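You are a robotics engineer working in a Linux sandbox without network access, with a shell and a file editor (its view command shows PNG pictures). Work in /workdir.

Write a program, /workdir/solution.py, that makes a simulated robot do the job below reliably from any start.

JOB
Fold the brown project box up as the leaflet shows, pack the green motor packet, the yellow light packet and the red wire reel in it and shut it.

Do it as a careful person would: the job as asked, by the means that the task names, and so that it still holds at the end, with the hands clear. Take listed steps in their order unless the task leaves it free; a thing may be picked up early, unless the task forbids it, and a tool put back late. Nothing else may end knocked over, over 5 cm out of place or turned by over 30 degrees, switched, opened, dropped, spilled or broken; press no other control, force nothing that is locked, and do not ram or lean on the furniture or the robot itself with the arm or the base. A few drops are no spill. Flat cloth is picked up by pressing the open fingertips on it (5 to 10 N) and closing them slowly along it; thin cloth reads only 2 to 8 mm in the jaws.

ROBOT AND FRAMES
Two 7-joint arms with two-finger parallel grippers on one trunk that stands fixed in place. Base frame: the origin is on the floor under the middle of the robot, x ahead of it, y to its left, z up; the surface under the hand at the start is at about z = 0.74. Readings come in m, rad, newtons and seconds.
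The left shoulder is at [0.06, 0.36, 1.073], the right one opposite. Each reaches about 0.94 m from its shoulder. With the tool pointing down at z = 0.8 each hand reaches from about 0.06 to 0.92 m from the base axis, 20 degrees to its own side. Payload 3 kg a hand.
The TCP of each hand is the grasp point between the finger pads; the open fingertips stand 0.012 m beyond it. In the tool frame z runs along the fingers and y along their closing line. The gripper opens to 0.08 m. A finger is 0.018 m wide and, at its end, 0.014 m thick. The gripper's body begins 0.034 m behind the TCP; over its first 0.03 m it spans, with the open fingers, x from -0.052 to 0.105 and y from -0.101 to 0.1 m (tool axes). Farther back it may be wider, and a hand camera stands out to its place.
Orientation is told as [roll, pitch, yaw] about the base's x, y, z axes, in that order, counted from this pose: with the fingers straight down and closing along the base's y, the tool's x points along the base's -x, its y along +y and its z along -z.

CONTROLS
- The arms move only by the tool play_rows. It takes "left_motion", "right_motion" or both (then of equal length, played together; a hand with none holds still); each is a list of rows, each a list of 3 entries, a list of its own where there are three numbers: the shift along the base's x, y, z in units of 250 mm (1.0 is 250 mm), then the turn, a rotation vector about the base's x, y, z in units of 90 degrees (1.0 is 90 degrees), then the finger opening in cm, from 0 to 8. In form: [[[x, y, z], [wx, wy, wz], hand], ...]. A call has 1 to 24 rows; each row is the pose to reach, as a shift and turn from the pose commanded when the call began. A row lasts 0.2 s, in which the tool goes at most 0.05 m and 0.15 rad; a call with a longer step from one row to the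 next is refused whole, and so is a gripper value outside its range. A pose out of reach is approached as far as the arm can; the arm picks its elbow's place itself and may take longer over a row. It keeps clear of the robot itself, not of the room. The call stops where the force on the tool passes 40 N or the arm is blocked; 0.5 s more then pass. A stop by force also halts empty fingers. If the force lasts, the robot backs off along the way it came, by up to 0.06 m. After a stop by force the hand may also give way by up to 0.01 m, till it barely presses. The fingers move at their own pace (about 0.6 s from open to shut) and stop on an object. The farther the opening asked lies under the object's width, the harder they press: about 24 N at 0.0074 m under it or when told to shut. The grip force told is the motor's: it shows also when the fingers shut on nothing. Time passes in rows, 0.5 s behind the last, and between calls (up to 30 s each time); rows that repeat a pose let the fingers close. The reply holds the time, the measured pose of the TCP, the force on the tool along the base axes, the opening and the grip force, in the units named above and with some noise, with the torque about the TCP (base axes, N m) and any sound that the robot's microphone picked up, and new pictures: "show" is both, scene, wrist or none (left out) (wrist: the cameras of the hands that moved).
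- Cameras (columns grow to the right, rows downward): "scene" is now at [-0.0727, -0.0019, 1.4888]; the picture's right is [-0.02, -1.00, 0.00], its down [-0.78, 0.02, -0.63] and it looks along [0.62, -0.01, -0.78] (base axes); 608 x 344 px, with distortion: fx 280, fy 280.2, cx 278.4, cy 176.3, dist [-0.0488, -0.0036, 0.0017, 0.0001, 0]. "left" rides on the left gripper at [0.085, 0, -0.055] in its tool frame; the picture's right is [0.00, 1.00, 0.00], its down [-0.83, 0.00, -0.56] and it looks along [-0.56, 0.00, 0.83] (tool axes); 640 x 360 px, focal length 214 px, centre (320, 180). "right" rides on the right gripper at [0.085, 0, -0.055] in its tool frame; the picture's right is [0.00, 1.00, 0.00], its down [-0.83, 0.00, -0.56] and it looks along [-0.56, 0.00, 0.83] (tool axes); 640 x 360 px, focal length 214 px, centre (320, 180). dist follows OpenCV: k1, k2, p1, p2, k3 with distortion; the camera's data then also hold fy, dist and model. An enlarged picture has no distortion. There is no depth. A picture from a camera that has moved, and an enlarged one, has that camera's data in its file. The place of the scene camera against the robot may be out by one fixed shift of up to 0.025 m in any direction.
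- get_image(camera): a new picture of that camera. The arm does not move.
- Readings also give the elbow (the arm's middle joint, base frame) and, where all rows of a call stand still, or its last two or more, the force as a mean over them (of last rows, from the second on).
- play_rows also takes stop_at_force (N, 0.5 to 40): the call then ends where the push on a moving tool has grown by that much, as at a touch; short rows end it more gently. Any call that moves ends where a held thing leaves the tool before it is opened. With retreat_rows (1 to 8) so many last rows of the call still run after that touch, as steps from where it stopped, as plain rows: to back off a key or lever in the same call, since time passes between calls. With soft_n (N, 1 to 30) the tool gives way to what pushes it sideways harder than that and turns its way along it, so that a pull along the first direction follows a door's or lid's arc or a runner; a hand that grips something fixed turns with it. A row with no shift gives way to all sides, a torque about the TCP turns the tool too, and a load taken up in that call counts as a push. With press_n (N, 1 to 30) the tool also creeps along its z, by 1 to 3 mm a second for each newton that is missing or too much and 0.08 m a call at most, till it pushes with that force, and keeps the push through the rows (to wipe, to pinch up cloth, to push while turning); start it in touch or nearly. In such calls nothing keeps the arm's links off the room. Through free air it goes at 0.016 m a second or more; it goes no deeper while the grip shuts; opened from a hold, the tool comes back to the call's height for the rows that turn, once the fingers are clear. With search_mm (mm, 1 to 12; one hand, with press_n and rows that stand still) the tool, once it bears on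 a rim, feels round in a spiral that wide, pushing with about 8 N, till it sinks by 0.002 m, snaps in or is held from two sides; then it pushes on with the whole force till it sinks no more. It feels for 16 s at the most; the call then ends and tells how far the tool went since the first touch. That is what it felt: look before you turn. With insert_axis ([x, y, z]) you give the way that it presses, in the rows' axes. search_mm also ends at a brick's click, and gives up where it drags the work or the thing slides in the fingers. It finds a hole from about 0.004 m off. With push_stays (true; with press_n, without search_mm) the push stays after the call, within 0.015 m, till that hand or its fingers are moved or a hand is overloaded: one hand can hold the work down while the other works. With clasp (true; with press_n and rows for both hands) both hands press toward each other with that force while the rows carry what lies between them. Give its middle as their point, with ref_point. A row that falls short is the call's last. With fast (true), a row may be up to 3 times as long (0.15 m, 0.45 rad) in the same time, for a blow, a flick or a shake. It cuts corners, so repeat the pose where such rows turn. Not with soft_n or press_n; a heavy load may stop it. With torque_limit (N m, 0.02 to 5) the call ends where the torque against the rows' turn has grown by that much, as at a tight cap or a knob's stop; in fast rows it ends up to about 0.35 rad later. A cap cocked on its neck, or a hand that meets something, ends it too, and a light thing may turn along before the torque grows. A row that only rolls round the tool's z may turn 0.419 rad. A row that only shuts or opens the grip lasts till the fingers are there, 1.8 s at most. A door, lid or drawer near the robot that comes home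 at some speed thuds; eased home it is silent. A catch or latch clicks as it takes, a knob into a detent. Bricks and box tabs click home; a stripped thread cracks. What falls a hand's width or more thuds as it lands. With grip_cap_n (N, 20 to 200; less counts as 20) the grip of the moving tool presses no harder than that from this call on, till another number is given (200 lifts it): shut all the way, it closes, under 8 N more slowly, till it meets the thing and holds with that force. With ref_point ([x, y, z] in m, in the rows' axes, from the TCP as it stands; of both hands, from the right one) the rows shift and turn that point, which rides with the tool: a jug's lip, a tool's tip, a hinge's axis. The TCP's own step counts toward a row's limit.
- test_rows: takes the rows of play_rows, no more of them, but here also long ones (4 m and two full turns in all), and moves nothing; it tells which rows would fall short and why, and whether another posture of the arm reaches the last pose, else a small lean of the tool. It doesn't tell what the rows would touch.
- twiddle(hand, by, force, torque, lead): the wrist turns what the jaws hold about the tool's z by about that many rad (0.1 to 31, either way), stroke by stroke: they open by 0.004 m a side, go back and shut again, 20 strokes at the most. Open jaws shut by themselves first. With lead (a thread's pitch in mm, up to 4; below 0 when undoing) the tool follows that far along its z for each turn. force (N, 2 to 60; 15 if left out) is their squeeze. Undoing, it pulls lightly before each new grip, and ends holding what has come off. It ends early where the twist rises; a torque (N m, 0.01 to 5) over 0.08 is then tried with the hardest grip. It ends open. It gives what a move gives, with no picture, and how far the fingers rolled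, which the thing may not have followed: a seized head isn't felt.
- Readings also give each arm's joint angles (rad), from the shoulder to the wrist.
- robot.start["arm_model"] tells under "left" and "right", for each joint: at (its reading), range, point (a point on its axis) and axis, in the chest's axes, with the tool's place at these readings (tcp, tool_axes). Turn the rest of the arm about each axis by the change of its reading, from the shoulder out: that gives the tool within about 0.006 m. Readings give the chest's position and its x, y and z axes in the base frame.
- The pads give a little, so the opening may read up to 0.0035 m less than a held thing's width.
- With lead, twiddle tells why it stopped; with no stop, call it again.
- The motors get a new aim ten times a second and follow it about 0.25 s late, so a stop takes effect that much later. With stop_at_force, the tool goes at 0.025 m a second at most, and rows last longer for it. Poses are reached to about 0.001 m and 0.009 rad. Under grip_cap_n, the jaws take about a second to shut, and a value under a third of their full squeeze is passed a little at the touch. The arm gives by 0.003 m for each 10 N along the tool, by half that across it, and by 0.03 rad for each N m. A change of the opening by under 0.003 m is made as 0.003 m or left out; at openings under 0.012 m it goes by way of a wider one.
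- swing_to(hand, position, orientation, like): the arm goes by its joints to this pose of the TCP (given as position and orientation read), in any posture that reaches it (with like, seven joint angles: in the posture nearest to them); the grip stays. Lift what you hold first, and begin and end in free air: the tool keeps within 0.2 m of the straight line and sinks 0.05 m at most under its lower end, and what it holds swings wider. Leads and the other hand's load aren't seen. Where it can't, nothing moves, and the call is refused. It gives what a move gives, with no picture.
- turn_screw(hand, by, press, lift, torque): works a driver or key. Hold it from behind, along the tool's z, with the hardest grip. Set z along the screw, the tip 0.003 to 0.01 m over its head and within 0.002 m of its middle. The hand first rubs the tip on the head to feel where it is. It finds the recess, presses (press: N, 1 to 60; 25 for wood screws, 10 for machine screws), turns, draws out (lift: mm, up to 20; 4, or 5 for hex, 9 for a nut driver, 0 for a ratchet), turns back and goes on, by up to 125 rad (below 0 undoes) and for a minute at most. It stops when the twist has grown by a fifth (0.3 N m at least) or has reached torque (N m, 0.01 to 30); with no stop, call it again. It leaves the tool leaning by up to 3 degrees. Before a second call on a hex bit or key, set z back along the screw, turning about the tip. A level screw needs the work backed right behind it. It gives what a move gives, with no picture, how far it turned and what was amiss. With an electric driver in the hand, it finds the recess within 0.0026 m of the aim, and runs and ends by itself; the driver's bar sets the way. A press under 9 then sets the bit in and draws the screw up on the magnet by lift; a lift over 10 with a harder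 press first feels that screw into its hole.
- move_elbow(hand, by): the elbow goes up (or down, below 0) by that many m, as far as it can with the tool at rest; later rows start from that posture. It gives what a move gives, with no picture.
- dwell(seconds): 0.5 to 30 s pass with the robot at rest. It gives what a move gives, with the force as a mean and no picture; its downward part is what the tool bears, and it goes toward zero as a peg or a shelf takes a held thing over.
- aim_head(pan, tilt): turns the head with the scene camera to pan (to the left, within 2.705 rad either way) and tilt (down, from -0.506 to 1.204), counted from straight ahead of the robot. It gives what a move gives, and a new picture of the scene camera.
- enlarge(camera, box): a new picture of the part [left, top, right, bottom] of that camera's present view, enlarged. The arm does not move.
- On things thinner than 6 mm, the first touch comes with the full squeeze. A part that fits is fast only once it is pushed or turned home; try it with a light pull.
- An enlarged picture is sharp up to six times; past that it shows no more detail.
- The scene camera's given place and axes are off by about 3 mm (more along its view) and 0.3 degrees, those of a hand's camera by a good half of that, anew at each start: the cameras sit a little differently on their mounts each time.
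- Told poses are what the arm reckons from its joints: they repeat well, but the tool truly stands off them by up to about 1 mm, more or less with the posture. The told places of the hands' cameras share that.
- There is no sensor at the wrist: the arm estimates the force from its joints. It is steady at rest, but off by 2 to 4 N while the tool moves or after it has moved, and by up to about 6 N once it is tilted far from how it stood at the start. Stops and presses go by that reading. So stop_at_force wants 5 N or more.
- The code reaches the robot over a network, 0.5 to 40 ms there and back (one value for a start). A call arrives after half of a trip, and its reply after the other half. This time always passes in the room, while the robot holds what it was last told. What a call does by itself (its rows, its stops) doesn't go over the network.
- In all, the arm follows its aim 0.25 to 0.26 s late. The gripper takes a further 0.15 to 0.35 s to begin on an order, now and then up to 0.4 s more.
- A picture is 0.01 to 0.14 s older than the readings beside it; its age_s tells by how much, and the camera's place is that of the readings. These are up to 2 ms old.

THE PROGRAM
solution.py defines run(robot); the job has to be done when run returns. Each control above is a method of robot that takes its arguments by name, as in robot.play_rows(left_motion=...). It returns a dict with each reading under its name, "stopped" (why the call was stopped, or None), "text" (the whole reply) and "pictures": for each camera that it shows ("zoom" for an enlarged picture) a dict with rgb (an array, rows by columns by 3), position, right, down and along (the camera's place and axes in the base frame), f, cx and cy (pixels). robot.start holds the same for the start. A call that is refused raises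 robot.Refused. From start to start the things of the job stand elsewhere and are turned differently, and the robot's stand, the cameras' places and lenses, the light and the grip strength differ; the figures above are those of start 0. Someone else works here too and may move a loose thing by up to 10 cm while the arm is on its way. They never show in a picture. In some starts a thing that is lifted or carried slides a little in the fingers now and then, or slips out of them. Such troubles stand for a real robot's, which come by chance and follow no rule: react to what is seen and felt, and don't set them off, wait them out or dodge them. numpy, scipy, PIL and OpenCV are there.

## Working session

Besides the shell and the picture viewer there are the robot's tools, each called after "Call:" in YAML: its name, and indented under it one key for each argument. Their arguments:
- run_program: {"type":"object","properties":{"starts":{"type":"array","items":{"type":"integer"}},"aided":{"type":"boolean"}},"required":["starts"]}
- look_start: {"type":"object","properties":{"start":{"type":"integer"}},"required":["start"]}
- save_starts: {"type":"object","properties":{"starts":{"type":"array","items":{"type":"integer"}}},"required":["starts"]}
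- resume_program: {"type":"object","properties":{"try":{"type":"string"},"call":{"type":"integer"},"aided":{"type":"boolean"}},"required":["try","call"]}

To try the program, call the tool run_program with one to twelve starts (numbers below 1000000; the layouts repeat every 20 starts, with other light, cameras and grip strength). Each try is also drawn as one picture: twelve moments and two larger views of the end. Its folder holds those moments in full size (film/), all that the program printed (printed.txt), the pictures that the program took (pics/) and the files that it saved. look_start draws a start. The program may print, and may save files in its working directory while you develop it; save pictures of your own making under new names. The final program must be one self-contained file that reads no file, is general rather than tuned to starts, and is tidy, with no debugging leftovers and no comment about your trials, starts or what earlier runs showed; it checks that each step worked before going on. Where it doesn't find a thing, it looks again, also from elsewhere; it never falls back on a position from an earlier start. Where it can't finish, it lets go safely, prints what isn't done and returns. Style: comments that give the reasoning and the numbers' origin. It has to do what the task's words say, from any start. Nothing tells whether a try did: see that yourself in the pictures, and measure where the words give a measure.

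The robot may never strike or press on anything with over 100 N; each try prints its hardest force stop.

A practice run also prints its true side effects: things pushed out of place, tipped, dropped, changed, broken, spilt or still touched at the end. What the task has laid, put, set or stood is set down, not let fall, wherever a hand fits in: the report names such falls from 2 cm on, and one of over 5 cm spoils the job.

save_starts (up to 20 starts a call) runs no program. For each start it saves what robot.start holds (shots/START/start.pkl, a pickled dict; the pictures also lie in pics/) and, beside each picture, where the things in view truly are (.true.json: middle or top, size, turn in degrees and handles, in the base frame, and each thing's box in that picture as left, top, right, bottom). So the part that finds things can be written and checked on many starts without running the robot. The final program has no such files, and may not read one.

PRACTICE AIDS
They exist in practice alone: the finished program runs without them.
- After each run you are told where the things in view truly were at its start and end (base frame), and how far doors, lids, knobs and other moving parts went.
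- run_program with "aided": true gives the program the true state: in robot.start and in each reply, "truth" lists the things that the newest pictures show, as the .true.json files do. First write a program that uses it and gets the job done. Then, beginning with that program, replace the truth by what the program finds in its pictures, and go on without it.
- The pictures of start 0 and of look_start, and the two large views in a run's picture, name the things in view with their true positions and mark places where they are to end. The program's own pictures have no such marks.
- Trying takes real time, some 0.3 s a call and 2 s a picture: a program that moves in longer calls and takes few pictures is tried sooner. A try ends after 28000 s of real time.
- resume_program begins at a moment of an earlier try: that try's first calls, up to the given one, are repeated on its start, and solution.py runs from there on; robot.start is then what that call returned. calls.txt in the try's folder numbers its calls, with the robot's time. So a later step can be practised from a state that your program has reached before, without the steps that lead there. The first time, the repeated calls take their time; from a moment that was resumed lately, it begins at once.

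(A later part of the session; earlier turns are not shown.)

```bash
cd /workdir && cat src/a_base* src/b_view* src/c_model*
```

```text
"""Folds the project box, packs the two packets and the reel in it and shuts it.

Lengths are in mm and angles in degrees. The box frame has its origin on the table under the
middle of the box's floor, X along the front wall, Y toward the lid and Z up. The blank is first
turned so that its lid lies to the robot's left: then one hand can hold it down while the other
folds. Card springs back to about 0.6 of the angle that it was held at, so every flap that has
to stand by itself is bent well past its place and held there for a while.
"""
import re
from collections import namedtuple
from contextlib import suppress
from functools import partial

import cv2
import numpy as np
from scipy import ndimage
from scipy.spatial.transform import Rotation

TABLE = 740.0       # the table's height as given; the fingers feel for it where a mm matters


class Upset(Exception):
    """A move was stopped, or something is not where it was taken to be: look again and retry."""


class GiveUp(Exception):
    """The job cannot be carried on."""


# ---------------------------------------------------------------- geometry

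def sind(a):
    return np.sin(np.radians(a))


def cosd(a):
    return np.cos(np.radians(a))


def unit(a):
    return np.array([cosd(a), sind(a)])


def wrap(a, middle=0.0):
    return (a - middle + 180) % 360 - 180 + middle


def finer(path, parts):
    """The path with each leg cut into so many parts."""
    return [row for a, b in zip(path, path[1:]) for row in np.linspace(a, b, parts, endpoint=False)] + [path[-1]]


def matrix(rotvec):
    return Rotation.from_rotvec(rotvec).as_matrix()


def rotvec(R):
    return Rotation.from_matrix(R).as_rotvec()


def about(axis, a):
    return matrix(np.radians(a) * np.eye(3)['xyz'.index(axis)])


DOWN = np.diag([-1.0, 1.0, -1.0])   # the tool's axes at orientation zero
Pose = namedtuple('Pose', 'p R o')  # point between the fingertips, tool axes, opening


def moved(q, x=0.0, y=0.0, z=0.0):
    return q._replace(p=q.p + [x, y, z])


class Frame:
    """An upright frame on the table."""

    def __init__(self, x, y, yaw):
        self.c = np.array([x, y, TABLE])
        self.yaw = wrap(yaw)
        self.R = about('z', yaw)

    def point(self, x, y, z=0.0):
        return self.c + self.R @ [x, y, z]

    def place(self, points):
        return self.c + points @ self.R.T

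    def local(self, points):
        return (points - self.c) @ self.R

    def pose(self, x, y, z, heading, o=0.0, lx=0.0, ly=0.0, ref=(0.0, 0.0)):
        """A hand pointing down, turned to `heading`, its wrist leaning by lx toward X and by ly
        toward Y. The fingertip point that lies `ref` (along X, Y) off their middle is at x, y, z."""
        lean = self.R @ about('x', -ly) @ about('y', lx)
        return Pose(self.point(x, y, z) - lean @ [*ref, 0.0], lean @ about('z', heading) @ DOWN, o)


# ---------------------------------------------------------------- pictures

class View:
    """A picture with its camera. `fix` corrects the camera's mount: a shift and a turn (rad) in
    its own axes."""

    def __init__(self, picture, fix):
        self.picture, self.fix = picture, fix
        self.rgb = picture['rgb'].astype(np.float32)
        self.axes = np.array([picture['right'], picture['down'], picture['along']])
        self.place = 1000 * np.array(picture['position'])
        # Ratios of the channels don't change with shade, and a colour cast only shifts their logs.
        red, green, blue = np.log(cv2.GaussianBlur(self.rgb, (0, 0), 0.8) + 4).transpose(2, 0, 1)
        self.hue = np.dstack([red - green, green - blue])
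        self.brown = red - blue
        self.light = np.log(self.rgb.mean(2) + 4)

    def project(self, points, fix=None):
        fix = self.fix if fix is None else fix
        d = ((points - self.place) @ self.axes.T - fix[:3]) @ matrix(fix[3:])
        xy = d[..., :2] / np.maximum(d[..., 2:], 1.0)
        k1, k2, p1, p2, _ = self.picture.get('dist', np.zeros(5))
        x, y = np.moveaxis(np.clip(xy, -2, 2), -1, 0)
        r2 = x * x + y * y
        xy = xy * (1 + k1 * r2 + k2 * r2 * r2)[..., None] + np.stack(
            [2 * p1 * x * y + p2 * (r2 + 2 * x * x), p1 * (r2 + 2 * y * y) + 2 * p2 * x * y], -1)
        return self.picture['f'] * xy + [self.picture['cx'] - 0.5, self.picture['cy'] - 0.5]

    def on_plane(self, uv, z):
        """The point at height z that shows at this pixel."""
        eye = self.place + self.fix[:3] @ self.axes
        to_base = matrix(self.fix[3:]).T @ self.axes
        aim = np.zeros(2)
        for _ in range(5):
            aim += (uv - self.project(eye + 500 * np.r_[aim, 1] @ to_base)) / self.picture['f']
        ray = np.r_[aim, 1] @ to_base
        return eye + ray * (z - eye[2]) / min(ray[2], -1e-3)

    def scale(self, point):
        """Pixels per mm at that point."""
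        return self.picture['f'] / max((point - self.place) @ self.axes[2], 30.0)

    @staticmethod
    def sample(image, uv):
        """The image at these pixels, nan outside it."""
        if image.ndim == 3:
            return np.stack([View.sample(layer, uv) for layer in image.transpose(2, 0, 1)], -1)
        return ndimage.map_coordinates(image, [uv[..., 1], uv[..., 0]], order=1, cval=np.nan)


# ---------------------------------------------------------------- the blank

def whole(*half):
    """An outline from its right half."""
    return np.array([*half, *[(-x, y) for x, y in half[::-1]]], float)


def panels():
    """name: (parent, a point of the crease, the crease's direction, convex outline) of the flat
    blank, measured in rectified close-ups. The card is 3 thick and bends about its middle."""
    found = {'floor': (None, (0, 0), (1, 0), whole((89, -56.6), (89, 56.6))),
             'front wall': ('floor', (0, -56.6), (-1, 0), whole((90.3, -99.6), (90.3, -56.6))),
             'wall top': ('front wall', (0, -99.6), (-1, 0), whole((86.5, -106.5), (86.5, -99.6))),
             'inner wall': ('wall top', (0, -106.5), (-1, 0), whole((83.7, -145.5), (86.5, -106.5))),
             'back wall': ('floor', (0, 56.6), (1, 0), whole((89, 56.6), (89, 99.6))),
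             'lid': ('back wall', (0, 99.6), (1, 0), whole((84.7, 99.6), (84.7, 202.7))),
             'flap': ('lid', (0, 202.7), (1, 0), whole((79, 202.7), (67, 237.3)))}
    for s, end in ((-1, 'near '), (1, 'far ')):
        for name, parent, point, axis, outline in (
                ('side', 'floor', (89, 0), (0, -s), ((89, -53), (131.5, -53), (131.5, 53), (89, 53))),
                ('front ear', end + 'side', (0, -53), (-1, 0),
                 ((93, -53), (93, -107.6), (121, -107.6), (130, -87), (130, -53))),
                ('back ear', end + 'side', (0, 53), (1, 0),
                 ((93, 53), (130, 53), (130, 86), (120.5, 103.5), (93, 103.5))),
                ('tab', 'inner wall', (0, -145.5), (-1, 0), ((32, -145.5), (34, -148.7), (66, -148.7), (68, -145.5))),
                ('wing', 'lid', (84.7, 0), (0, -s),
                 ((84.7, 105), (98, 111.5), (110, 128), (120, 146.5), (120, 183), (84.7, 196)))):
            found[end + name] = (parent, (s * point[0], point[1]), axis, np.array(outline, float) * [s, 1])
    return found


PANELS = panels()


def folded(angles):
    """name: (R, t) that takes a panel from the flat blank to its place at these crease angles."""
    placed = {None: (np.eye(3), np.zeros(3))}
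    for name, (parent, point, axis, _) in PANELS.items():
        R, t = placed[parent]
        turn = matrix(np.radians(angles.get(name, 0.0)) * np.array([*axis, 0.0]))
        point = np.array([*point, 1.5])
        placed[name] = (R @ turn, R @ (point - turn @ point) + t)
    return placed


def slab(outline, height):
    return np.array([[x, y, z] for z in (0.0, height) for x, y in outline])


def silhouette(view, solids):
    cover = np.zeros(view.light.shape, np.uint8)
    for corners in solids:
        uv = np.clip(view.project(corners), -5000, 5000)
        cv2.fillConvexPoly(cover, cv2.convexHull(np.round(16 * uv).astype(np.int32)), 1, shift=4)
    return cover


def rim(view, solids):
    """Points along the joint silhouette of convex solids, given by their corners.

    Each is (solid, corner, next corner, share of the way between them) and comes with its
    outward normal in the picture."""
    points, normals, pixels = [], [], []
    for k, corners in enumerate(solids):
        uv = np.clip(view.project(corners), -5000, 5000)
        hull = cv2.convexHull(uv.astype(np.float32), returnPoints=False).ravel()
        for i, j in zip(hull, np.roll(hull, -1)):
            along = uv[j] - uv[i]
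            count = int(np.linalg.norm(along) / 5)
            for share in (np.arange(count) + 0.5) / max(count, 1):
                points.append((k, i, j, share))
                normals.append(np.array([along[1], -along[0]]) / np.linalg.norm(along))
                pixels.append(uv[i] + share * along)
    points, normals, pixels = np.reshape(points, (-1, 4)), np.reshape(normals, (-1, 2)), np.reshape(pixels, (-1, 2))
    cover = silhouette(view, solids).astype(np.float32)
    free = np.all([view.sample(cover, pixels + d * normals) < 0.1 for d in (2.5, 5, 8)], 0)
    return points[free], normals[free]


def on_rim(points, solids):
    first = np.cumsum([0] + [len(s) for s in solids])[points[:, 0].astype(int)]
    corners, share = np.vstack(solids), points[:, 3:]
    return corners[first + points[:, 1].astype(int)] * (1 - share) + corners[first + points[:, 2].astype(int)] * share


def edge_offsets(image, uv, normals, reach, contrast):
    """How far along each normal `image` falls most steeply; nan where it falls by less than
    `contrast`, as where a hand is in the way."""
    steps = np.arange(-reach - 3, reach + 3.01, 0.5)
    across = normals[:, ::-1] * [1, -1]
    profile = np.mean([View.sample(image, (uv + t * across)[:, None] + steps[:, None] * normals[:, None])
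                       for t in (-2, 0, 2)], 0)
    seen = ~np.isnan(profile).any(1)
    profile = np.nan_to_num(profile)
    slope = -ndimage.gaussian_filter1d(profile, 2, axis=1, order=1, mode='nearest')
    rows, at = np.arange(len(uv)), slope[:, 6:-6].argmax(1) + 6
    before, peak, after = (slope[rows, at + d] for d in (-1, 0, 1))
    fine = np.clip((after - before) / (2 * np.maximum(2 * peak - before - after, 1e-9)), -1, 1)
    seen &= (profile[rows, at - 6] - profile[rows, at + 6] > contrast) & (peak >= np.maximum(before, after))
    return np.where(seen, steps[at] + 0.5 * fine, np.nan)


def align(views, shape, start, spread, reaches, contrast=0.17):
    """Moves a model onto the edges in pictures (robust Gauss-Newton).

    views: (view, image that is high on the thing, its camera's fix as a function of the unknowns).
    shape: the model's solids as a function of the unknowns, which are held to `start` by `spread`.
    reaches: how far edges are sought in each round, in mm.
    Returns the unknowns and, for each view, the share of the rim that has an edge within 1.5 mm."""
    start, spread = np.array(start, float), np.array(spread, float)
    x = start.copy()
    for reach in reaches:
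        nudged = [x + 0.01 * d for d in np.diag(spread)]
        solids, others = shape(x), [shape(y) for y in nudged]
        rows, misses = [], []
        for view, image, fix in views:
            view.fix = fix(x)
            points, normals = rim(view, solids)
            if not len(points):
                return x, np.zeros(len(views))
            places = on_rim(points, solids)
            uv, scale = view.project(places), view.scale(places.mean(0))
            misses.append(edge_offsets(image, uv, normals, max(2.5, round(reach * scale)), contrast) / scale)
            rows.append(np.transpose([((view.project(on_rim(points, s), fix(y)) - uv) * normals).sum(1)
                                      for s, y in zip(others, nudged)]) / (0.01 * scale))
        # Neighbouring points share their errors: a picture is worth some 60 measurements to 1 mm.
        worth = np.concatenate([~np.isnan(miss) * min(1, 60 / len(miss)) for miss in misses])
        J, miss, step = np.vstack(rows), np.nan_to_num(np.concatenate(misses)), np.zeros(len(x))
        for soft in (reach, reach / 2, reach / 4, reach / 4):
            weight = worth / (1 + ((miss - J @ step) / max(soft, 0.8)) ** 2) ** 2
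            step = np.linalg.solve(J.T @ (weight[:, None] * J) + np.eye(len(x)),
                                   J.T @ (weight * miss) - (x - start) / spread)
        x = x + step * spread
    return x, np.array([np.mean(abs(miss - J @ step) < 1.5) for miss, J in zip(misses, rows)])


def box_solids(frame, angles):
    placed = folded(angles)
    return [frame.place(slab(panel[3], 3.0) @ placed[name][0].T + placed[name][1]) for name, panel in PANELS.items()]
```

```bash
cd /workdir && cat src/d_find*; cat dev/x5.py; cat dev/build; cat dev/lg
```

```text
# ---------------------------------------------------------------- finding things

# Hues are log(red / green) and log(green / blue). The card's is given against the table's.
CARD_HUE = np.array([0.15, 0.18])
MIDDLE = 44.0       # Y of the flat blank's middle


def card_and_table(hue):
    """Where hues, counted from the table's, are those of card and of bare table. Card that lies
    in the shade of card is up to twice as brown; the robot is grey, so less brown than the table."""
    brown = hue @ CARD_HUE / (CARD_HUE @ CARD_HUE)
    off = abs(hue @ [CARD_HUE[1], -CARD_HUE[0]]) / np.linalg.norm(CARD_HUE)
    return (brown > 0.5) & (brown < 2.4) & (off < 0.1), (abs(brown) < 0.27) & (off < 0.05), brown < -0.35


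class BoxView:
    """A picture of the box, to be held against the model."""

    def __init__(self, view, table_hue):
        self.view = view
        self.card, self.bare, robot = card_and_table(view.hue - table_hue)
        self.patches = ndimage.label(self.card)[0]
        self.brown = np.where(ndimage.binary_opening(robot), np.nan, view.brown)
        self.cut = self.brown - view.light / 2      # cut edges are both browner and darker than faces
        self.plain = np.minimum(self.brown, (table_hue + CARD_HUE).sum())       # without the dark seams

    def misfit(self, frame, angles, slack=0):
        """The area (mm2) where card shows in place of table or table in place of card, leaving out
        what lies within `slack` pixels of the model's outline. Brown that hangs together with
        nothing in that outline, as the leaflet's drawings, is not the box's."""
        cover = silhouette(self.view, box_solids(frame, angles))
        kernel = np.ones((2 * slack + 1,) * 2, np.uint8)
        ours = np.bincount(self.patches[self.card & (cover > 0)], minlength=self.patches.max() + 1) > 0
        wrong = self.bare & (cv2.erode(cover, kernel) > 0) | ours[self.patches] & (cv2.dilate(cover, kernel) == 0)
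        return wrong.sum() / self.view.scale(frame.c) ** 2

    def cut_edges(self, frame, angles, name):
        """The length (mm) over which that panel's edges lie on lines that look like cut edges."""
        total, scale = 0.0, self.view.scale(frame.c)
        uv = self.view.project(box_solids(frame, angles)[list(PANELS).index(name)].reshape(2, -1, 3).mean(0))
        for a, b in zip(uv, np.roll(uv, -1, 0)):
            length = np.linalg.norm(b - a)
            pieces = int(length / scale / 8)      # the flutes make a dash every 8 mm or so
            if pieces:
                line = np.linspace(a, b, 8 * pieces).reshape(pieces, 8, 2)
                normal = (b - a)[::-1] * [1, -1] / length
                left, on, right = (View.sample(self.cut, line + 3.2 * scale * d * normal).mean(1) for d in (-1, 0, 1))
                total += 8 * np.nansum(np.clip((on - np.maximum(left, right)) / 0.2, 0, 1))
        return total

    def crease(self, frame, angles, name):
        """The angles with that crease's fitted anew. The lid's direction shows much better than the
        back wall's, so it is kept while that is tried."""
        def turned(angle):
            lid = angles.get('lid', 0) + (angles.get(name, 0) - angle) * (name == 'back wall')
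            return {**angles, 'lid': lid, name: angle}

        def fit(angle):
            # Where a panel shows only by its edge, the angle that was expected wins a near tie.
            score = -self.misfit(frame, turned(angle)) / 10 - 0.15 * abs(angle - angles.get(name, 0))
            # Once the lid is down, the seams round it would pass for its edges.
            return score + (self.cut_edges(frame, turned(angle), name) if angles.get('lid', 0) < 70 else 0)
        rough = max(np.arange(-14 if name.endswith(' ear') else 0, 126, 2.0), key=fit)
        return turned(max(rough + np.arange(-1.5, 2, 0.5), key=fit))

    def place(self, frame, angles, loose, reaches):
        """The box's frame, with the `loose` creases left some play, and the share of its outline that fits."""
        def shape(x):
            return box_solids(Frame(*x[:3]), {**angles, **dict(zip(loose, x[3:]))})
        x, share = align([(self.view, self.plain if reaches[0] > 5 else self.brown, lambda x: self.view.fix)], shape,
                         [*frame.c[:2], frame.yaw, *map(angles.get, loose)],
                         [reaches[0], reaches[0], reaches[0] / 2] + [3] * len(loose), reaches)
        return Frame(*x[:3]), share[0]


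class TopView:
    """The table as seen from straight above, with rows along x and columns along y."""
    STEP = 4.0

    def __init__(self, view):
        x, y = np.meshgrid(np.arange(120, 1100, self.STEP), np.arange(-700, 700, self.STEP), indexing='ij')
        self.xy, self.eye = np.dstack([x, y]), view.place
        uv = view.project(np.dstack([x, y, np.full_like(x, TABLE)]))
        hue = np.nan_to_num(view.sample(view.hue, uv), nan=9.0)
        light = np.nan_to_num(view.sample(ndimage.gaussian_filter(view.light, 1), uv))
        # Most of what lies in front of the robot is bare table, so the commonest hue is its hue.
        ahead = (abs(x - 570) < 200) & (abs(y) < 380)
        self.table_hue = np.median(hue[ahead], 0)
        for _ in range(6):
            like = np.linalg.norm(hue - self.table_hue, axis=2) < 0.07
            self.table_hue = hue[like & ahead].mean(0)
        self.card = card_and_table(hue - self.table_hue)[0]
        # The floor has the table's hue but little more than half its brightness.
        self.bare = card_and_table(ndimage.gaussian_filter(hue - self.table_hue, (1, 1, 0)))[1] & (
            light > np.median(light[like & ahead]) - 0.3)

    def cell(self, point):
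        cell = np.round((np.asarray(point)[..., :2] - self.xy[0, 0]) / self.STEP).astype(int)
        return np.clip(cell, 0, np.array(self.card.shape) - 1)

    def cover(self, frame, angles):
        """The cells that the box hides from the camera."""
        mask = np.zeros(self.card.shape, np.uint8)
        for corners in box_solids(frame, angles):
            shadow = self.eye + (corners - self.eye) * (TABLE - self.eye[2]) / (corners[:, 2:] - self.eye[2])
            cv2.fillConvexPoly(mask, cv2.convexHull(self.cell(shadow)[:, ::-1].astype(np.int32)), 1)
        return mask > 0

    def box(self, angles, near):
        """The box's rough place, by matching the shape that it would show at `near`, and the share
        of that shape that matches."""
        best, half = (0.0, None), 62
        row, column = self.cell(near)
        card = np.pad(self.card, half).astype(np.float32)
        for yaw in range(0, 360, 5):
            shift = about('z', yaw)[:2, 1] * MIDDLE
            mask = np.pad(self.cover(Frame(*(self.xy[row, column] - shift), yaw), angles), half)
            mask = mask[row:row + 2 * half + 1, column:column + 2 * half + 1]
            pattern = 2.0 * mask - ndimage.binary_dilation(mask, iterations=5)
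            score = cv2.matchTemplate(card, pattern.astype(np.float32), cv2.TM_CCORR) / mask.sum()
            if score.max() > best[0]:
                best = (score.max(), Frame(*(self.xy[np.unravel_index(score.argmax(), score.shape)] - shift), yaw))
        return best[::-1]

    def room(self, frame, spots):
        """The x of the table's front edge and, for each cell, how far it is from the other edges
        and from all but the job's things (below zero: how far within them)."""
        ours = self.cover(frame, {})
        for spot in spots:
            ours |= np.linalg.norm(self.xy - spot[:2], axis=2) < 45
        table = ndimage.binary_opening(self.bare, iterations=2)
        # The things' shadows count as table too.
        parts, _ = ndimage.label(table | ndimage.binary_dilation(ours, iterations=4))
        free = parts == parts[tuple(self.cell(frame.c))]
        edge = ((free & table).sum(1) > 200 / self.STEP).argmax()
        free[:edge + 4] = True
        free = ndimage.binary_closing(np.pad(free, 2, 'edge'), iterations=2)[2:-2, 2:-2]
        # The table's front face and its rounded edge show as the first 20 mm.
        return self.xy[edge, 0, 0] + 20, self.STEP * (ndimage.distance_transform_edt(free) - ndimage.distance_transform_edt(~free))


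# A thing's pixels are those whose hue, weighed by `tint`, passes `least`: about halfway between its
# own and those of card and table. The slots keep 4 mm between things, fingers and walls.
Item = namedtuple('Item', 'name size tint least slot')
ITEMS = (Item('green motor packet', (58, 38, 20), (-1.0, 0.0), 0.15, (37, -13)),
         Item('yellow light packet', (55, 36, 18), (-0.3, 1.0), 0.5, (-37, -13)),
         Item('red wire reel', (42, 42, 20), (1.0, -0.6), 0.27, (0, 32)))
Found = namedtuple('Found', 'frame size')       # the frame's X runs along the thing's length


def item_solid(frame, size, floor):
    if size[0] == size[1]:
        # Only the reel's label and wire are red; its white flanges stand 3 mm beyond them.
        outline = (size[0] / 2 - 3) * unit(np.arange(0, 360, 30)).T
    else:
        outline = whole((size[0] / 2, -size[1] / 2), (size[0] / 2, size[1] / 2))
    return frame.place(slab(outline, size[2]) + [0, 0, floor])


def overlap(a, b):
    """Shared area over joint area of two convex outlines."""
    a, b = (cv2.convexHull(np.float32(points)) for points in (a, b))
    shared = cv2.intersectConvexConvex(a, b)[0]
    return shared / max(cv2.contourArea(a) + cv2.contourArea(b) - shared, 1.0)


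def find_item(view, item, near, within, floor=0.0):
    """The thing of that colour and shape that lies within this distance of `near`, or None."""
    tints = {other: view.hue @ np.float32(other.tint) - other.least for other in ITEMS}
    tint = tints[item]
    # Near black, hues are mere grain; and blue would pass for green.
    mask = (tint > 0) & (tint == np.max(list(tints.values()), 0)) & (view.light > 2.6) & (view.hue[..., 1] > -0.12)
    gap = max(1, round(3 * view.scale(near)))           # bridges the lettering
    parts, _ = ndimage.label(ndimage.binary_dilation(ndimage.binary_opening(mask), iterations=gap))
    length, width, height = item.size
    lying = [item.size] if length == width else [item.size, (length, height, width)]
    best = (0.6, None)
    for k, window in enumerate(ndimage.find_objects(parts), 1):
        pixels = np.argwhere(mask[window] & (parts[window] == k))[:, ::-1] + [window[1].start, window[0].start]
        if len(pixels) < 15 or pixels.min() < 2 or (pixels + 2 >= mask.shape[::-1]).any():
            continue
        hull = cv2.convexHull(np.float32(pixels))[:, 0]
        middle = (hull.min(0) + hull.max(0)) / 2
        for size in lying:
            place = view.on_plane(middle, TABLE + floor + size[2] / 2)
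            if np.linalg.norm((place - near)[:2]) > within:
                continue
            for yaw in range(0, 180, 10):
                frame = Frame(*place[:2], yaw)
                # A packet is taken to stand on its side only where that fits clearly better.
                score = overlap(hull, view.project(item_solid(frame, size, floor))) - 0.08 * (size != item.size)
                if score > best[0]:
                    best = (score, Found(frame, size))
    if best[1] is None:
        return None
    frame, size = best[1]
    x, _ = align([(view, tint, lambda x: view.fix)], lambda x: [item_solid(Frame(*x), size, floor)],
                 [*frame.c[:2], frame.yaw], (3, 3, 8), (4, 3, 2), 0.2)
    return Found(Frame(*x), size)




def A(): return ' '.join('%s%.1f' % (ab(n), a) for n, a in tangles().items() if n in ('front wall', 'wall top', 'inner wall', 'near side', 'far side', 'near front ear', 'far front ear'))
def run(robot):
    j = Dev.job = Job(robot); note(j.arms.readings); a = j.arms
    s = pickle.loads(zlib.decompress(base64.b64decode(STATES[0][0]))); thaw(j, s); j.held = None
    for h in SIDE: a.aim[h] = a.pose(h)
    a.aim['left'] = a.aim['left']._replace(o=80); a.aim['right'] = a.aim['right']._replace(o=0)
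    q = a.aim['right']; L('start', hands(), A())
    EXP(j, a, q)
def EXP(j, a, q):
    for z in (-2, -4, -6, -8, -10, -12, -14, -11):
        a.move('right', [moved(q, z=z)] * 2, pinching=True); L('down', z, hands(), A(), a.readings['right_grip_force'])
    a.move('right', [moved(q, z=-8)._replace(o=14)] * 6, pinching=True); L('ease', hands(), A())
    a.move('right', [moved(q, z=-8)._replace(o=30)] * 6, pinching=True); L('open', hands(), A())
    a.move('right', [moved(q, z=50)._replace(o=30)] * 2, pinching=True); a.move('right', [moved(q, z=50)] * 4, pinching=True); L('up', hands(), A())
    for z in (54, 50, 48, 46, 44, 42, 40, 38, 37, 36, 35, 50):
        a.move('right', [j.box.pose(0, -53, z, 0, 0)] * 2); L('press', z, hands(), A())
#!/usr/bin/env python3
# build [final] [until=WORDS] [from=RUNDIR:WORDS] [v] [extra=FILE]
import sys, glob, re
o=dict((a.split('=',1)+[1])[:2] for a in sys.argv[1:])
s=''.join(open(f).read() for f in sorted(glob.glob('/workdir/src/?_*.py')))
if 'final' not in o:
    states=[]
    for spec in o.get('from','').split(',') if 'from' in o else []:
        run,frm=spec.split(':'); f=sorted(glob.glob('/workdir/runs/%s/state_*%s*.b64'%(run,frm.replace(' ','_'))))[0]; states.append((open(f).read(),frm)); print(f)
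    s+='\n\nSTATES=%r\nUNTIL=%r\nVERBOSE=%r\n'%(states,o.get('until'),int(o.get('v',0)))+open('/workdir/dev/hook.py').read()
    if 'extra' in o: s+=open('/workdir/dev/'+o['extra']).read()
compile(s,'solution.py','exec'); open('/workdir/solution.py','w').write(s); print(len(s.split('\n')),'lines')
#!/bin/bash
# lg RUN START FROM TO
f=$(ls -d /workdir/runs/$1*_start$2)/log.txt
sed -n "/$3/,/${4:-NEVER}/p" $f | grep -v 'stops so far' | sed 's/stopped in //; s/the force on the tool //; s/(the readings are.*now //; s/; the commanded pose[^l]*l[i ]* l /  l /; s/PRINT While trying to /! /' | cut -c1-${W:-190}
```

```bash
cd /workdir && W=210 dev/lg 077 1 'lock the front' 'STEP fold the near back' | head -70; cat dev/hook.py
```

```text
#113 t216 == lock the front wall l[-10,54,42,115,-50,22,-26] e356,355,1212 r[-67,34,70,141,-54,40,-44] e209,-513,1320
#114 t218     l -1,19,17 o80 F1,-1,1 r -20,-249,99 o80 F1,1,-1 FW48 nS89 nFE93 nBE-14 fS88 fFE90 fBE-12 l[-11,52,43,116,-50,22,-26] e352,358,1220 r[-67,34,70,141,-54,40,-44] e209,-513,1320
#115 t220     l 0,73,22 o80 F0,0,3 r -20,-249,100 o80 F-2,1,0 FW48 nS89 nFE93 nBE-14 fS88 fFE90 fBE-12 l[-25,55,47,125,-48,12,-38] e348,430,1210 r[-67,34,70,141,-54,40,-44] e208,-513,1321
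#116 t220 look box 534,-41 y0.1 e[-0.  -1.4] 0.1 sh0.63 mis737  | 
#117 t223     l 0,73,7 o80 F-4,3,22 r -20,-249,100 o80 F-1,1,0 FW48 nS89 nFE93 nBE-14 fS88 fFE90 fBE-12 l[-24,56,45,124,-48,11,-38] e353,425,1201 r[-67,34,70,141,-54,40,-44] e208,-513,1321
#118 t223 look box 534,-41 y0.1 e[ 0.5 -1.5] 0.1 sh0.63 mis847  | 
#119 t227     l 0,73,7 o80 F-3,3,22 r 1,-169,31 o40 F1,0,-1 FW48 nS89 nFE93 nBE-14 fS88 fFE90 fBE-12 l[-24,56,45,123,-48,11,-38] e353,425,1201 r[-45,42,48,137,-31,16,26] e283,-494,1270
#120 t229     l 0,73,7 o80 F-4,2,22 r 1,-63,55 o40 F1,-6,1 FW91 WT38 IW13 nS89 nFE96 nBE-14 fS87 fFE95 fBE-12 l[-24,56,45,123,-48,11,-38] e353,425,1201 r[-30,40,48,133,-28,15,36] e304,-430,1278
#121 t230     l 0,73,7 o80 F-3,3,22 r 1,-45,28 o40 F-1,2,6 FW91 WT98 IW12 nS91 nFE94 nBE-14 fS91 fFE94 fBE-12 l[-24,56,45,123,-48,11,-38] e353,425,1201 r[-24,44,43,130,-31,12,39] e323,-414,1258
#122 t232     l -1,174,31 o80 F1,-1,1 r 1,-44,28 o40 F-1,0,5 FW91 WT98 IW12 nS91 nFE94 nBE-14 fS91 fFE93 fBE-12 l[-44,53,52,133,-48,16,-48] e311,508,1221 r[-24,44,43,130,-31,12,39] e323,-414,1259
#123 t237     l -1,179,31 o80 F2,0,1 r 1,-54,13 o9 F0,1,-1 FW90 WT70 IW110 nS91 nFE90 nBE-14 fS90 fFE90 fBE-12 l[-44,53,52,133,-48,16,-48] e310,508,1221 r[-1,36,27,125,-36,27,54] e306,-329,1285
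#124 t240     l -1,180,31 o80 F1,0,1 r 1,-53,6 o9 F1,-2,4 FW90 WT71 IW110 nS91 nFE90 nBE-14 fS90 fFE90 fBE-12 l[-44,53,52,133,-48,16,-48] e310,508,1221 r[-1,37,26,125,-37,26,55] e310,-327,1281
#125 t244     l -2,177,31 o80 F2,1,2 r 0,-51,60 o0 F0,-1,0 FW90 WT70 IW108 nS91 nFE90 nBE-14 fS90 fFE90 fBE-12 l[-44,53,52,133,-48,16,-48] e311,508,1221 r[-6,30,32,126,-32,31,51] e283,-337,1311
#126 t246     l -2,177,31 o80 F2,0,2 r 1,-51,48 o0 F-8,-5,24 FW90 WT70 IW108 nS90 nFE90 nBE-14 fS90 fFE90 fBE-12 l[-44,53,52,133,-48,16,-48] e310,508,1221 r[-4,32,31,126,-33,30,52] e290,-335,1303
#127 t247     l -2,177,31 o80 F2,1,2 r 0,-50,62 o0 F1,0,0 FW90 WT70 IW108 nS90 nFE90 nBE-14 fS89 fFE90 fBE-12 l[-44,53,52,133,-48,16,-48] e311,508,1221 r[-5,30,32,127,-31,31,51] e281,-336,1312
#128 t251     l -2,177,31 o80 F1,1,3 r -20,-243,99 o80 F0,1,0 FW90 WT70 IW108 nS89 nFE90 nBE-14 fS89 fFE90 fBE-12 l[-44,53,52,133,-48,16,-48] e311,508,1221 r[-55,21,59,143,-36,31,-56] e206,-443,1353
#129 t251 look box 535,-45 y-0.0 e[-0.1 -0.9] -0.0 sh0.76 mis253 FW=90/90 | FW90 WT70 IW108 nS89 nFE90 nBE-14 fS89 fFE90 fBE-12
#129 t251 PRINT Not yet able to lock the front wall.
#130 t254     l -1,74,21 o80 F2,0,3 r -20,-244,99 o80 F0,0,0 FW90 WT70 IW108 nS89 nFE90 nBE-14 fS89 fFE90 fBE-12 l[-25,55,48,124,-49,13,-37] e350,430,1207 r[-55,21,59,143,-36,31,-56] e206,-443,1353
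#131 t254 look box 535,-45 y-0.0 e[-0.1 -0.9] -0.0 sh0.69 mis675  | 
#132 t256     l 1,74,7 o80 F-1,2,22 r -20,-244,100 o80 F0,0,0 FW90 WT70 IW108 nS89 nFE90 nBE-14 fS89 fFE90 fBE-12 l[-24,57,45,123,-49,11,-37] e355,425,1198 r[-55,21,59,143,-36,31,-56] e206,-443,1353
#133 t256 look box 535,-45 y-0.0 e[-0.1 -0.9] -0.0 sh0.70 mis798  | 
#134 t260     l 1,74,7 o80 F-2,2,23 r 0,-169,32 o40 F0,0,2 FW90 WT70 IW107 nS89 nFE90 nBE-14 fS89 fFE90 fBE-12 l[-24,57,45,123,-49,11,-37] e355,425,1198 r[-36,36,43,139,-6,13,8] e281,-451,1295
#135 t262     l 1,74,7 o80 F-1,2,22 r 0,-62,54 o40 F1,-1,0 FW90 WT70 IW107 nS89 nFE90 nBE-14 fS89 fFE90 fBE-12 l[-24,57,45,123,-49,11,-37] e355,425,1198 r[-21,34,42,135,-4,13,19] e293,-389,1300
#136 t264     l 1,74,7 o80 F-1,2,22 r 0,-46,26 o40 F1,0,0 FW90 WT70 IW106 nS89 nFE90 nBE-14 fS89 fFE90 fBE-12 l[-24,57,45,123,-49,11,-37] e355,425,1198 r[-15,38,37,132,-5,10,20] e312,-375,1280
#137 t266     l 1,174,31 o80 F0,0,2 r 1,-45,26 o40 F1,0,0 FW78 WT56 IW71 nS89 nFE89 nBE-14 fS89 fFE89 fBE-12 l[-43,53,52,132,-48,15,-48] e313,504,1221 r[-15,38,37,132,-5,10,20] e312,-375,1280
#138 t269 STOP row 13 (right hand): the held thing left the tool; the commanded pose is now the measured one l 1,175,31 o80 F0,1,2 r 1,-53,12 o12 F-2,1,-2
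#138 t269     l 1,175,31 o80 F0,1,2 r 1,-53,12 o12 F-2,1,-2 FW90 WT67 IW110 nS90 nFE90 nBE-14 fS90 fFE90 fBE-12 l[-43,53,52,132,-47,16,-48] e313,505,1221 r[16,33,11,126,-16,23,40] e285,-280,1296
#139 t270     l 1,179,31 o80 F0,1,2 r 1,-54,14 o9 F1,-1,-1 FW90 WT69 IW111 nS90 nFE90 nBE-14 fS90 fFE90 fBE-12 l[-43,53,52,132,-47,16,-48] e313,505,1221 r[15,32,11,127,-16,23,40] e284,-282,1298
#140 t274     l 1,179,31 o80 F1,1,2 r 0,-54,5 o9 F0,-1,1 FW90 WT69 IW111 nS90 nFE90 nBE-14 fS90 fFE90 fBE-12 l[-43,53,52,132,-47,16,-48] e313,505,1221 r[16,33,11,126,-17,22,40] e288,-280,1292
#141 t278 MOVED brown project box [0.534, -0.05, 0.743] [0.534, -0.045, 0.796]
#141 t278     l 1,175,31 o80 F1,2,3 r 1,-53,60 o9 F0,0,-1 FW90 WT70 IW110 BW-9 Li-6 nS90 nFE90 nBE-14 fS90 fFE90 fBE-12 l[-43,53,52,132,-47,16,-48] e312,505,1221 r[14,26,14,128,-13,27,38] e258,-290,1323
#142 t281 MOVED brown project box [0.534, -0.045, 0.796] [0.534, -0.044, 0.775]
#142 t281     l 1,173,31 o80 F1,2,3 r 1,-54,39 o9 F-1,-1,2 FW90 WT70 IW110 BW-3 Li-2 nS90 nFE90 nBE-14 fS90 fFE90 fBE-12 l[-43,53,52,132,-47,16,-48] e313,505,1221 r[15,29,13,127,-14,25,39] e270,-286,1311
#143 t282 MOVED brown project box [0.534, -0.044, 0.775] [0.534, -0.045, 0.798]
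#143 t282     l 1,174,31 o80 F0,2,3 r 1,-53,63 o9 F1,-3,-1 FW90 WT70 IW110 BW-10 Li-6 nS90 nFE90 nBE-14 fS90 fFE90 fBE-12 l[-43,53,52,132,-47,16,-48] e312,505,1221 r[14,25,14,128,-13,28,38] e257,-290,1324
#144 t286 MOVED brown project box [0.534, -0.045, 0.798] [0.527, -0.07, 0.741]
#144 t286     l 25,198,31 o80 F1,2,2 r -31,-219,100 o80 F-2,1,0 FW52 WT51 IW65 nS90 nFE89 nBE-14 fS90 fFE90 fBE-12 l[-43,53,52,132,-47,16,-48] e313,504,1221 r[-23,11,30,145,-12,26,-72] e197,-373,1369
#145 t288     l 25,198,31 o80 F0,1,1 r 44,-335,241 o80 F1,2,0 FW52 WT51 IW65 nS89 nFE89 nBE-14 fS88 fFE88 fBE-12 l[-43,53,52,132,-47,16,-48] e313,504,1221 r[-31,5,27,125,-3,50,-92] e164,-379,1382
#150 t294     l 25,198,31 o80 F1,1,2 r -31,-219,100 o80 F3,1,0 FW52 WT51 IW65 nS89 nFE89 nBE-14 fS88 fFE88 fBE-12 l[-43,53,52,132,-47,16,-48] e312,505,1221 r[-60,25,64,142,-43,34,-51] e206,-465,1345
#151 t294 look box 527,-60 y4.5 e[0.5 9.8] -0.5 sh0.51 mis1079 FW=18/52 | FW52 WT51 IW65 nS89 nFE89 nBE-14 fS88 fFE88 fBE-12
#151 t294 PRINT Not yet able to lock the front wall.
#152 t297     l 1,84,21 o80 F0,1,3 r -32,-219,100 o80 F0,1,-2 FW52 WT51 IW65 nS89 nFE89 nBE-14 fS88 fFE88 fBE-12 l[-18,51,42,126,-47,6,-30] e347,396,1225 r[-60,24,64,142,-42,34,-51] e205,-466,1346
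#153 t297 look box 527,-60 y4.5 e[0.6 9.6] -0.5 sh0.49 mis1530  | 
#154 t299     l 1,84,7 o80 F-4,3,23 r -33,-219,100 o80 F0,1,-1 FW52 WT51 IW65 nS89 nFE89 nBE-14 fS88 fFE88 fBE-12 l[-16,52,40,125,-47,5,-30] e352,390,1216 r[-60,24,64,142,-42,34,-51] e205,-466,1346
#155 t299 look box 527,-61 y4.4 e[0.  9.5] -0.6 sh0.50 mis1484  | 
#156 t303     l 1,84,7 o80 F-4,4,24 r -3,-159,32 o40 F2,0,1 FW52 WT51 IW65 nS89 nFE89 nBE-14 fS88 fFE88 fBE-12 l[-16,52,40,125,-47,5,-30] e352,390,1216 r[-42,38,46,137,-15,18,8] e279,-476,1286
#157 t305     l 1,84,7 o80 F-4,3,23 r 0,-51,55 o40 F0,-1,3 FW52 WT52 IW65 nS89 nFE89 nBE-14 fS88 fFE88 fBE-12 l[-16,52,40,125,-47,5,-30] e352,390,1216 r[-29,37,47,135,-14,16,20] e294,-420,1293
#158 t306 STOP row 5 (right hand): passed its limit at 40 N (the readings are from after the l 0,78,7 o80 F1,2,5 r 0,-46,54 o40 F-1,-3,4
#158 t306     l 0,78,7 o80 F1,2,5 r 0,-46,54 o40 F-1,-3,4 FW54 WT69 IW49 nS89 nFE93 nBE-14 fS88 fFE90 fBE-12 l[-16,52,40,125,-47,5,-30] e352,390,1217 r[-23,35,43,134,-14,16,23] e295,-400,1296
#158 t306 ! lock the front wall: row 5 (right hand): passed its limit at 40 N the measured one.
#159 t309     l 0,77,7 o80 F0,2,6 r -1,-44,108 o52 F2,0,-2 FW50 WT51 IW53 nS89 nFE93 nBE-14 fS88 fFE90 fBE-12 l[-17,52,40,125,-47,5,-30] e352,391,1216 r[-32,29,54,135,-9,22,21] e262,-407,1326
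#160 t311     l 1,77,109 o80 F1,-1,1 r 0,-44,108 o52 F3,1,-1 FW50 WT51 IW53 nS89 nFE93 nBE-14 fS88 fFE90 fBE-12 l[-31,44,58,131,-40,15,-32] e311,427,1271 r[-32,29,54,135,-9,22,21] e262,-407,1326
#161 t315     l -38,468,229 o80 F1,1,0 r -108,-327,229 o80 F2,-1,-2 FW50 WT51 IW53 nS89 nFE93 nBE-14 fS88 fFE90 fBE-12 l[-119,47,113,150,-49,63,-59] e26,581,1311 r[-120,44,114,150,-46,62,-61] e28,-567,1323
#164 t315 look box 529,-65 y4.6 e[ 0.4 -1.8] -0.4 sh0.94 mis33 FW=50/50 WT=54/51 IW=55/53 | FW50 WT51 IW53 nS89 nFE93 nBE-14 fS88 fFE90 fBE-12
#165 t320     l 0,72,21 o80 F0,0,3 r -108,-327,229 o80 F2,1,0 FW50 WT51 IW53 nS89 nFE93 nBE-14 fS88 fFE90 fBE-12 l[-21,54,45,124,-56,9,-23] e352,408,1211 r[-120,44,114,150,-46,62,-61] e29,-568,1323
#166 t320 look box 529,-65 y4.6 e[ 0.5 -2. ] -0.4 sh0.74 mis804  | 
#167 t322     l 1,72,7 o80 F-1,4,24 r -108,-327,229 o80 F2,1,0 FW50 WT51 IW53 nS89 nFE93 nBE-14 fS88 fFE90 fBE-12 l[-19,55,42,123,-56,7,-23] e357,402,1203 r[-120,44,114,150,-46,62,-61] e29,-568,1323
#168 t322 look box 529,-65 y4.6 e[ 0.5 -1.9] -0.4 sh0.75 mis878  | 
#169 t326     l 0,73,7 o80 F-1,3,24 r -4,-168,30 o40 F1,0,0 FW50 WT51 IW53 nS89 nFE93 nBE-14 fS88 fFE90 fBE-12 l[-19,55,42,123,-56,7,-23] e357,402,1203 r[-45,40,47,137,-20,18,10] e279,-490,1278
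#170 t328     l 0,73,7 o80 F0,3,23 r -2,-60,54 o40 F0,-2,-1 FW50 WT51 IW53 nS89 nFE93 nBE-14 fS88 fFE90 fBE-12 l[-19,55,42,123,-56,7,-23] e356,402,1203 r[-31,39,48,135,-19,16,23] e297,-433,1286
#171 t330 STOP row 5 (right hand): passed its limit at 44 N (the readings are from after the l 1,69,7 o80 F2,0,4 r 0,-53,52 o40 F-1,-5,5
#171 t330     l 1,69,7 o80 F2,0,4 r 0,-53,52 o40 F-1,-5,5 FW51 WT74 IW43 nS89 nFE93 nBE-14 fS88 fFE90 fBE-12 l[-19,55,43,123,-56,7,-23] e356,403,1204 r[-27,37,45,133,-19,16,25] e299,-415,1289
#171 t330 ! lock the front wall: row 5 (right hand): passed its limit at 44 N the measured one.
#172 t332     l 1,70,7 o80 F1,0,7 r -1,-50,109 o52 F1,0,-1 FW47 WT52 IW48 nS89 nFE93 nBE-14 fS88 fFE90 fBE-12 l[-19,55,43,123,-56,7,-23] e356,402,1203 r[-36,31,56,135,-13,22,23] e265,-423,1319
#173 t334     l 1,69,108 o80 F2,0,1 r 0,-50,109 o52 F1,0,1 FW47 WT52 IW48 nS89 nFE93 nBE-14 fS88 fFE90 fBE-12 l[-32,47,59,129,-47,17,-27] e318,437,1258 r[-36,31,56,135,-13,22,23] e265,-423,1319
#174 t338     l -39,465,229 o80 F1,1,1 r -109,-330,229 o80 F0,-1,1 FW47 WT52 IW48 nS89 nFE93 nBE-14 fS88 fFE90 fBE-12 l[-117,50,112,150,-51,66,-57] e29,593,1300 r[-117,48,113,150,-50,65,-59] e30,-585,1308
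#177 t338 look box 529,-61 y4.7 e[-0.3 -0.9] -0.3 sh0.93 mis25 FW=48/47 WT=51/52 IW=54/48 | FW47 WT52 IW48 nS89 nFE93 nBE-14 fS88 fFE90 fBE-12
#178 t343     l -1,74,20 o80 F0,-1,3 r -109,-330,229 o80 F1,-2,-2 FW47 WT52 IW48 nS89 nFE93 nBE-14 fS88 fFE90 fBE-12 l[-24,57,48,123,-64,12,-18] e354,426,1199 r[-117,48,113,150,-49,65,-58] e30,-585,1308
#179 t343 look box 529,-61 y4.8 e[-0.3 -0.8] -0.2 sh0.73 mis767  | 


# ================= development hook (not part of the final program)
import pickle, zlib, base64, os
np.set_printoptions(precision=1, suppress=True, linewidth=250)
OURS = ['brown project box'] + [i.name for i in ITEMS]
class Dev: n = 0; truth = {}; fresh = set(); log = open('log.txt', 'w'); t = 0; job = None; frm = None
def L(*a): print('#%d t%.0f' % (Dev.n, Dev.t), *a, file=Dev.log, flush=True)
def tname(n): return 'brown project box ' + n.replace('near wing', 'left lid wing').replace('far wing', 'right lid wing').replace('near ', 'left ').replace('far ', 'right ').replace('flap', 'lid flap')
def ab(n): return {'floor': 'FL', 'flap': 'Fp', 'lid': 'Li', 'far wing': 'fW', 'near wing': 'nW'}.get(n) or ''.join(w[0] if w in ('near', 'far') else w[0].upper() for w in n.split())
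def tangles(): return {n: Dev.truth[tname(n)]['now'] for n in PANELS if tname(n) in Dev.truth}
def tbox():
    b = Dev.truth.get('brown project box')
    return b and Frame(b['centre'][0] * 1000, b['centre'][1] * 1000, b['yaw'])
def note(r):
    Dev.t = r.get('time_s', Dev.t); Dev.fresh = set()
    for t in r.get('truth') or []:
        old = Dev.truth.get(t['name'])
        if old and t['name'] in OURS and np.linalg.norm(np.subtract(t['centre'], old['centre'])) > .02 and min(np.linalg.norm(np.subtract(t['centre'], Dev.job.arms.readings[h + '_position'])) for h in SIDE) > .05 and 'inside' not in t['name']:
            L('MOVED', t['name'], old['centre'], t['centre'])
        Dev.truth[t['name']] = t; Dev.fresh.add(t['name'])
_call = Arms.call
def call(self, control, **a):
    r = _call(self, control, **a); Dev.n += 1; note(r)
    if r.get('stopped'): L('STOP', r['stopped'][:110], hands())
    for l in r['text'].split('\n'):
        if l.startswith('heard'): L(l[:100])
    if control == 'play_rows':
        for l in r['text'].split('\n'):
            if not re.match(r'(left_|right_|chest|head|time_s|heard|stopped|truth|(left|right) joints allow|played|nothing|stops so far)', l) and l.strip(): L('TEXT', l[:300])
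    if VERBOSE and control in ('play_rows', 'dwell'): L('   ', hands(), angs(), joints(self) if VERBOSE > 1 else '')
    return r
Arms.call = call
_play = Arms.play
def joints(self): return ' '.join('%s[%s] e%s' % (h[0], I(np.degrees(self.readings[h + '_joint angles'])), I(1000 * np.array(self.readings[h + '_elbow']))) for h in SIDE)
def play(self, ways, **k):
    try: return _play(self, ways, **k)
    except Upset as u:
        if 'short' in str(u):
            L('SHORT', hands(), 'lag', [I(self.lag(h)) for h in ways], joints(self))
            try: L('TEST', self.robot.test_rows(**{h + '_motion': [[[0, 0, 0], [0, 0, 0], self.aim[h].o / 10]] for h in ways})['text'][:400]); Dev.n += 1
            except Exception as e: L('TEST', e)
        raise
Arms.play = play
I = lambda v: ','.join('%d' % round(x) for x in v)
def hands():
    j = Dev.job; F = tbox() or j.box
    return ' '.join('%s %s o%.0f F%s' % (h[0], I(F.local(j.arms.pose(h).p)), j.arms.pose(h).o, I(np.array(j.arms.readings[h + '_contact_force']) @ F.R)) for h in SIDE)
def angs(): return ' '.join('%s%.0f' % (ab(n), a) for n, a in tangles().items() if abs(a) > 1.5 and not (n in Dev.job.locked and abs(a - 90) < 3.5))
def err():
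    j = Dev.job; T = tbox()
    return 'box %s y%.1f' % (I(j.box.c[:2]), j.box.yaw) + (' e%s %.1f' % (T.local(j.box.c)[:2], wrap(j.box.yaw - T.yaw)) + (' TILT%g' % Dev.truth['brown project box']['tilt'] if Dev.truth['brown project box']['tilt'] else '') if T else '')
_place = BoxView.place
def place(self, frame, angles, loose, reaches):
    r = _place(self, frame, angles, loose, reaches); Dev.share = r[1]; Dev.mis = self.misfit(r[0], angles, 4); return r
BoxView.place = place
_look = Bench.look
def look(self, *creases):
    self.follow(); before = dict(box=(*self.box.c[:2], self.box.yaw), angles=dict(self.angles), loose=self.loose(), creases=creases, fix=self.fix['scene'], hue=self.table_hue, held=bool(self.held))
    try: _look(self, *creases)
    finally:
        T = tangles(); B = tbox()
        pickle.dump(dict(before, truth=T, tbox=B and (*B.c[:2], B.yaw)), open('look_%03d.pkl' % Dev.n, 'wb'))
        L('look', err(), 'sh%.2f mis%.0f' % (Dev.share, Dev.mis), ' '.join('%s=%.0f/%s' % (ab(n), self.angles.get(n, 0), '%.0f' % T[n] if n in T else '?') for n in creases), '|', angs() if creases else '')
Bench.look = look
_align = align
def align(views, *a, **k):
    x, s = _align(views, *a, **k)
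    if len(views) > 3: L('calib', (100 * s).round(), x[3:6], x[6:9] * 1000, x[9:12], x[15:18])
    return x, s
_find = find_item
def find_item(view, item, near, within, floor=0.0):
    f = _find(view, item, near, within, floor); t = Dev.truth.get(item.name)
    L('find', item.name.split()[0], 'f%.0f' % view.picture['f'], f and '%s y%.0f h%d' % (I(f.frame.c[:2]), f.frame.yaw, f.size[2]), t and f and 'e%s %.0f' % (f.frame.c[:2] - np.array(t['centre'][:2]) * 1000, wrap(2 * (f.frame.yaw - t['yaw'])) / 2), t and 'z%.0f t%g' % (t['centre'][2] * 1000 - 740, t['tilt']))
    return f
Job.find_item = staticmethod(find_item)
_edge = Folder.press_edge
def press_edge(self, *a):
    f = _edge(self, *a); L('edge felt %.1f' % f, hands()); return f
Folder.press_edge = press_edge
_print = print
def print(*a, **k):
    if 'file' not in k: L('PRINT', *a)
    _print(*a, **k)
_seat = Job.seat
def seat(self):
    s = _seat(self); t = Dev.truth.get(self.load[1].name); L('seat', s, t and 'hang %.1f' % (self.arms.pose(self.load[0]).p[2] - 1000 * t['foot_top_z'][0])); return s
Job.seat = seat
def freeze(j):
    fr = lambda F: F and (*F.c[:2], F.yaw)
    return dict(n=Dev.n, t=Dev.t, fix=j.fix, hue=j.table_hue, box=fr(j.box), angles=j.angles, locked=j.locked, work=fr(j.work), edge=j.edge, room=None if j.room is None else np.clip(j.room, -100, 100).astype('i1'),
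                found={i.name: (fr(f.frame), f.size) for i, f in j.found.items() if f}, held=j.held and (*j.held[:2], tuple(j.held[2]), fr(j.held[3])), aim={h: tuple(q) for h, q in j.arms.aim.items()}, clicks=j.arms.clicks,
                scene=j.scene and {k: v for k, v in j.scene.picture.items() if k != 'rgb'}, truth=Dev.truth)
def thaw(j, s):
    Dev.n = s['n']; Dev.truth = s['truth']; j.fix = s['fix']; j.table_hue = s['hue']; j.box = Frame(*s['box']); j.angles = s['angles']; j.locked = s['locked']; j.work = Frame(*s['work']); j.edge = s['edge']; j.room = s['room'].astype(float)
    j.found = {i: Found(Frame(*s['found'][i.name][0]), s['found'][i.name][1]) for i in ITEMS if i.name in s['found']}
    j.held = s['held'] and (*s['held'][:2], Pose(*s['held'][2]), Frame(*s['held'][3])); j.arms.aim = {h: Pose(*q) for h, q in s['aim'].items()}; j.arms.clicks = s['clicks']
    j.scene = View(dict(s['scene'], rgb=np.full((344, 608, 3), 99, 'u1')), j.fix['scene']); j.top = TopView(j.scene)
_attempt = Bench.attempt
def attempt(self, what, *a, **k):
    if Dev.job is None:
        Dev.job = self; note(self.arms.readings)
        if STATES and self.arms.readings['time_s'] > 0:
            ss = [(pickle.loads(zlib.decompress(base64.b64decode(s))), w) for s, w in STATES]
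            s, Dev.frm = min(ss, key=lambda sw: sum(np.linalg.norm(sw[0]['aim'][h][0] - self.arms.pose(h).p) for h in SIDE) + abs(sw[0].get('t', Dev.t) - Dev.t))
            thaw(self, s)
    if Dev.frm and Dev.frm not in what: return
    Dev.frm = None
    open('state_%03d_%s.b64' % (Dev.n, what.replace(' ', '_')), 'wb').write(base64.b64encode(zlib.compress(pickle.dumps(freeze(self)))))
    if UNTIL and UNTIL in what: L('END', err(), angs()); raise StopIteration
    L('==', what, joints(self.arms) if VERBOSE else ''); _attempt(self, what, *a, **k)
    if 'things' in what: L('work', I(self.work.c[:2]), 'edge', self.edge, err())
Bench.attempt = attempt
_run = run
def run(robot):
    try: _run(robot)
    except StopIteration: return
    Dev.job.box_view(Dev.job.box, 60); B = tbox()
    L('FINAL', err(), angs(), B and [(I(B.local(np.array(t['centre']) * 1000)), t['tilt']) for t in [Dev.truth.get(i.name) for i in ITEMS] if t])
```

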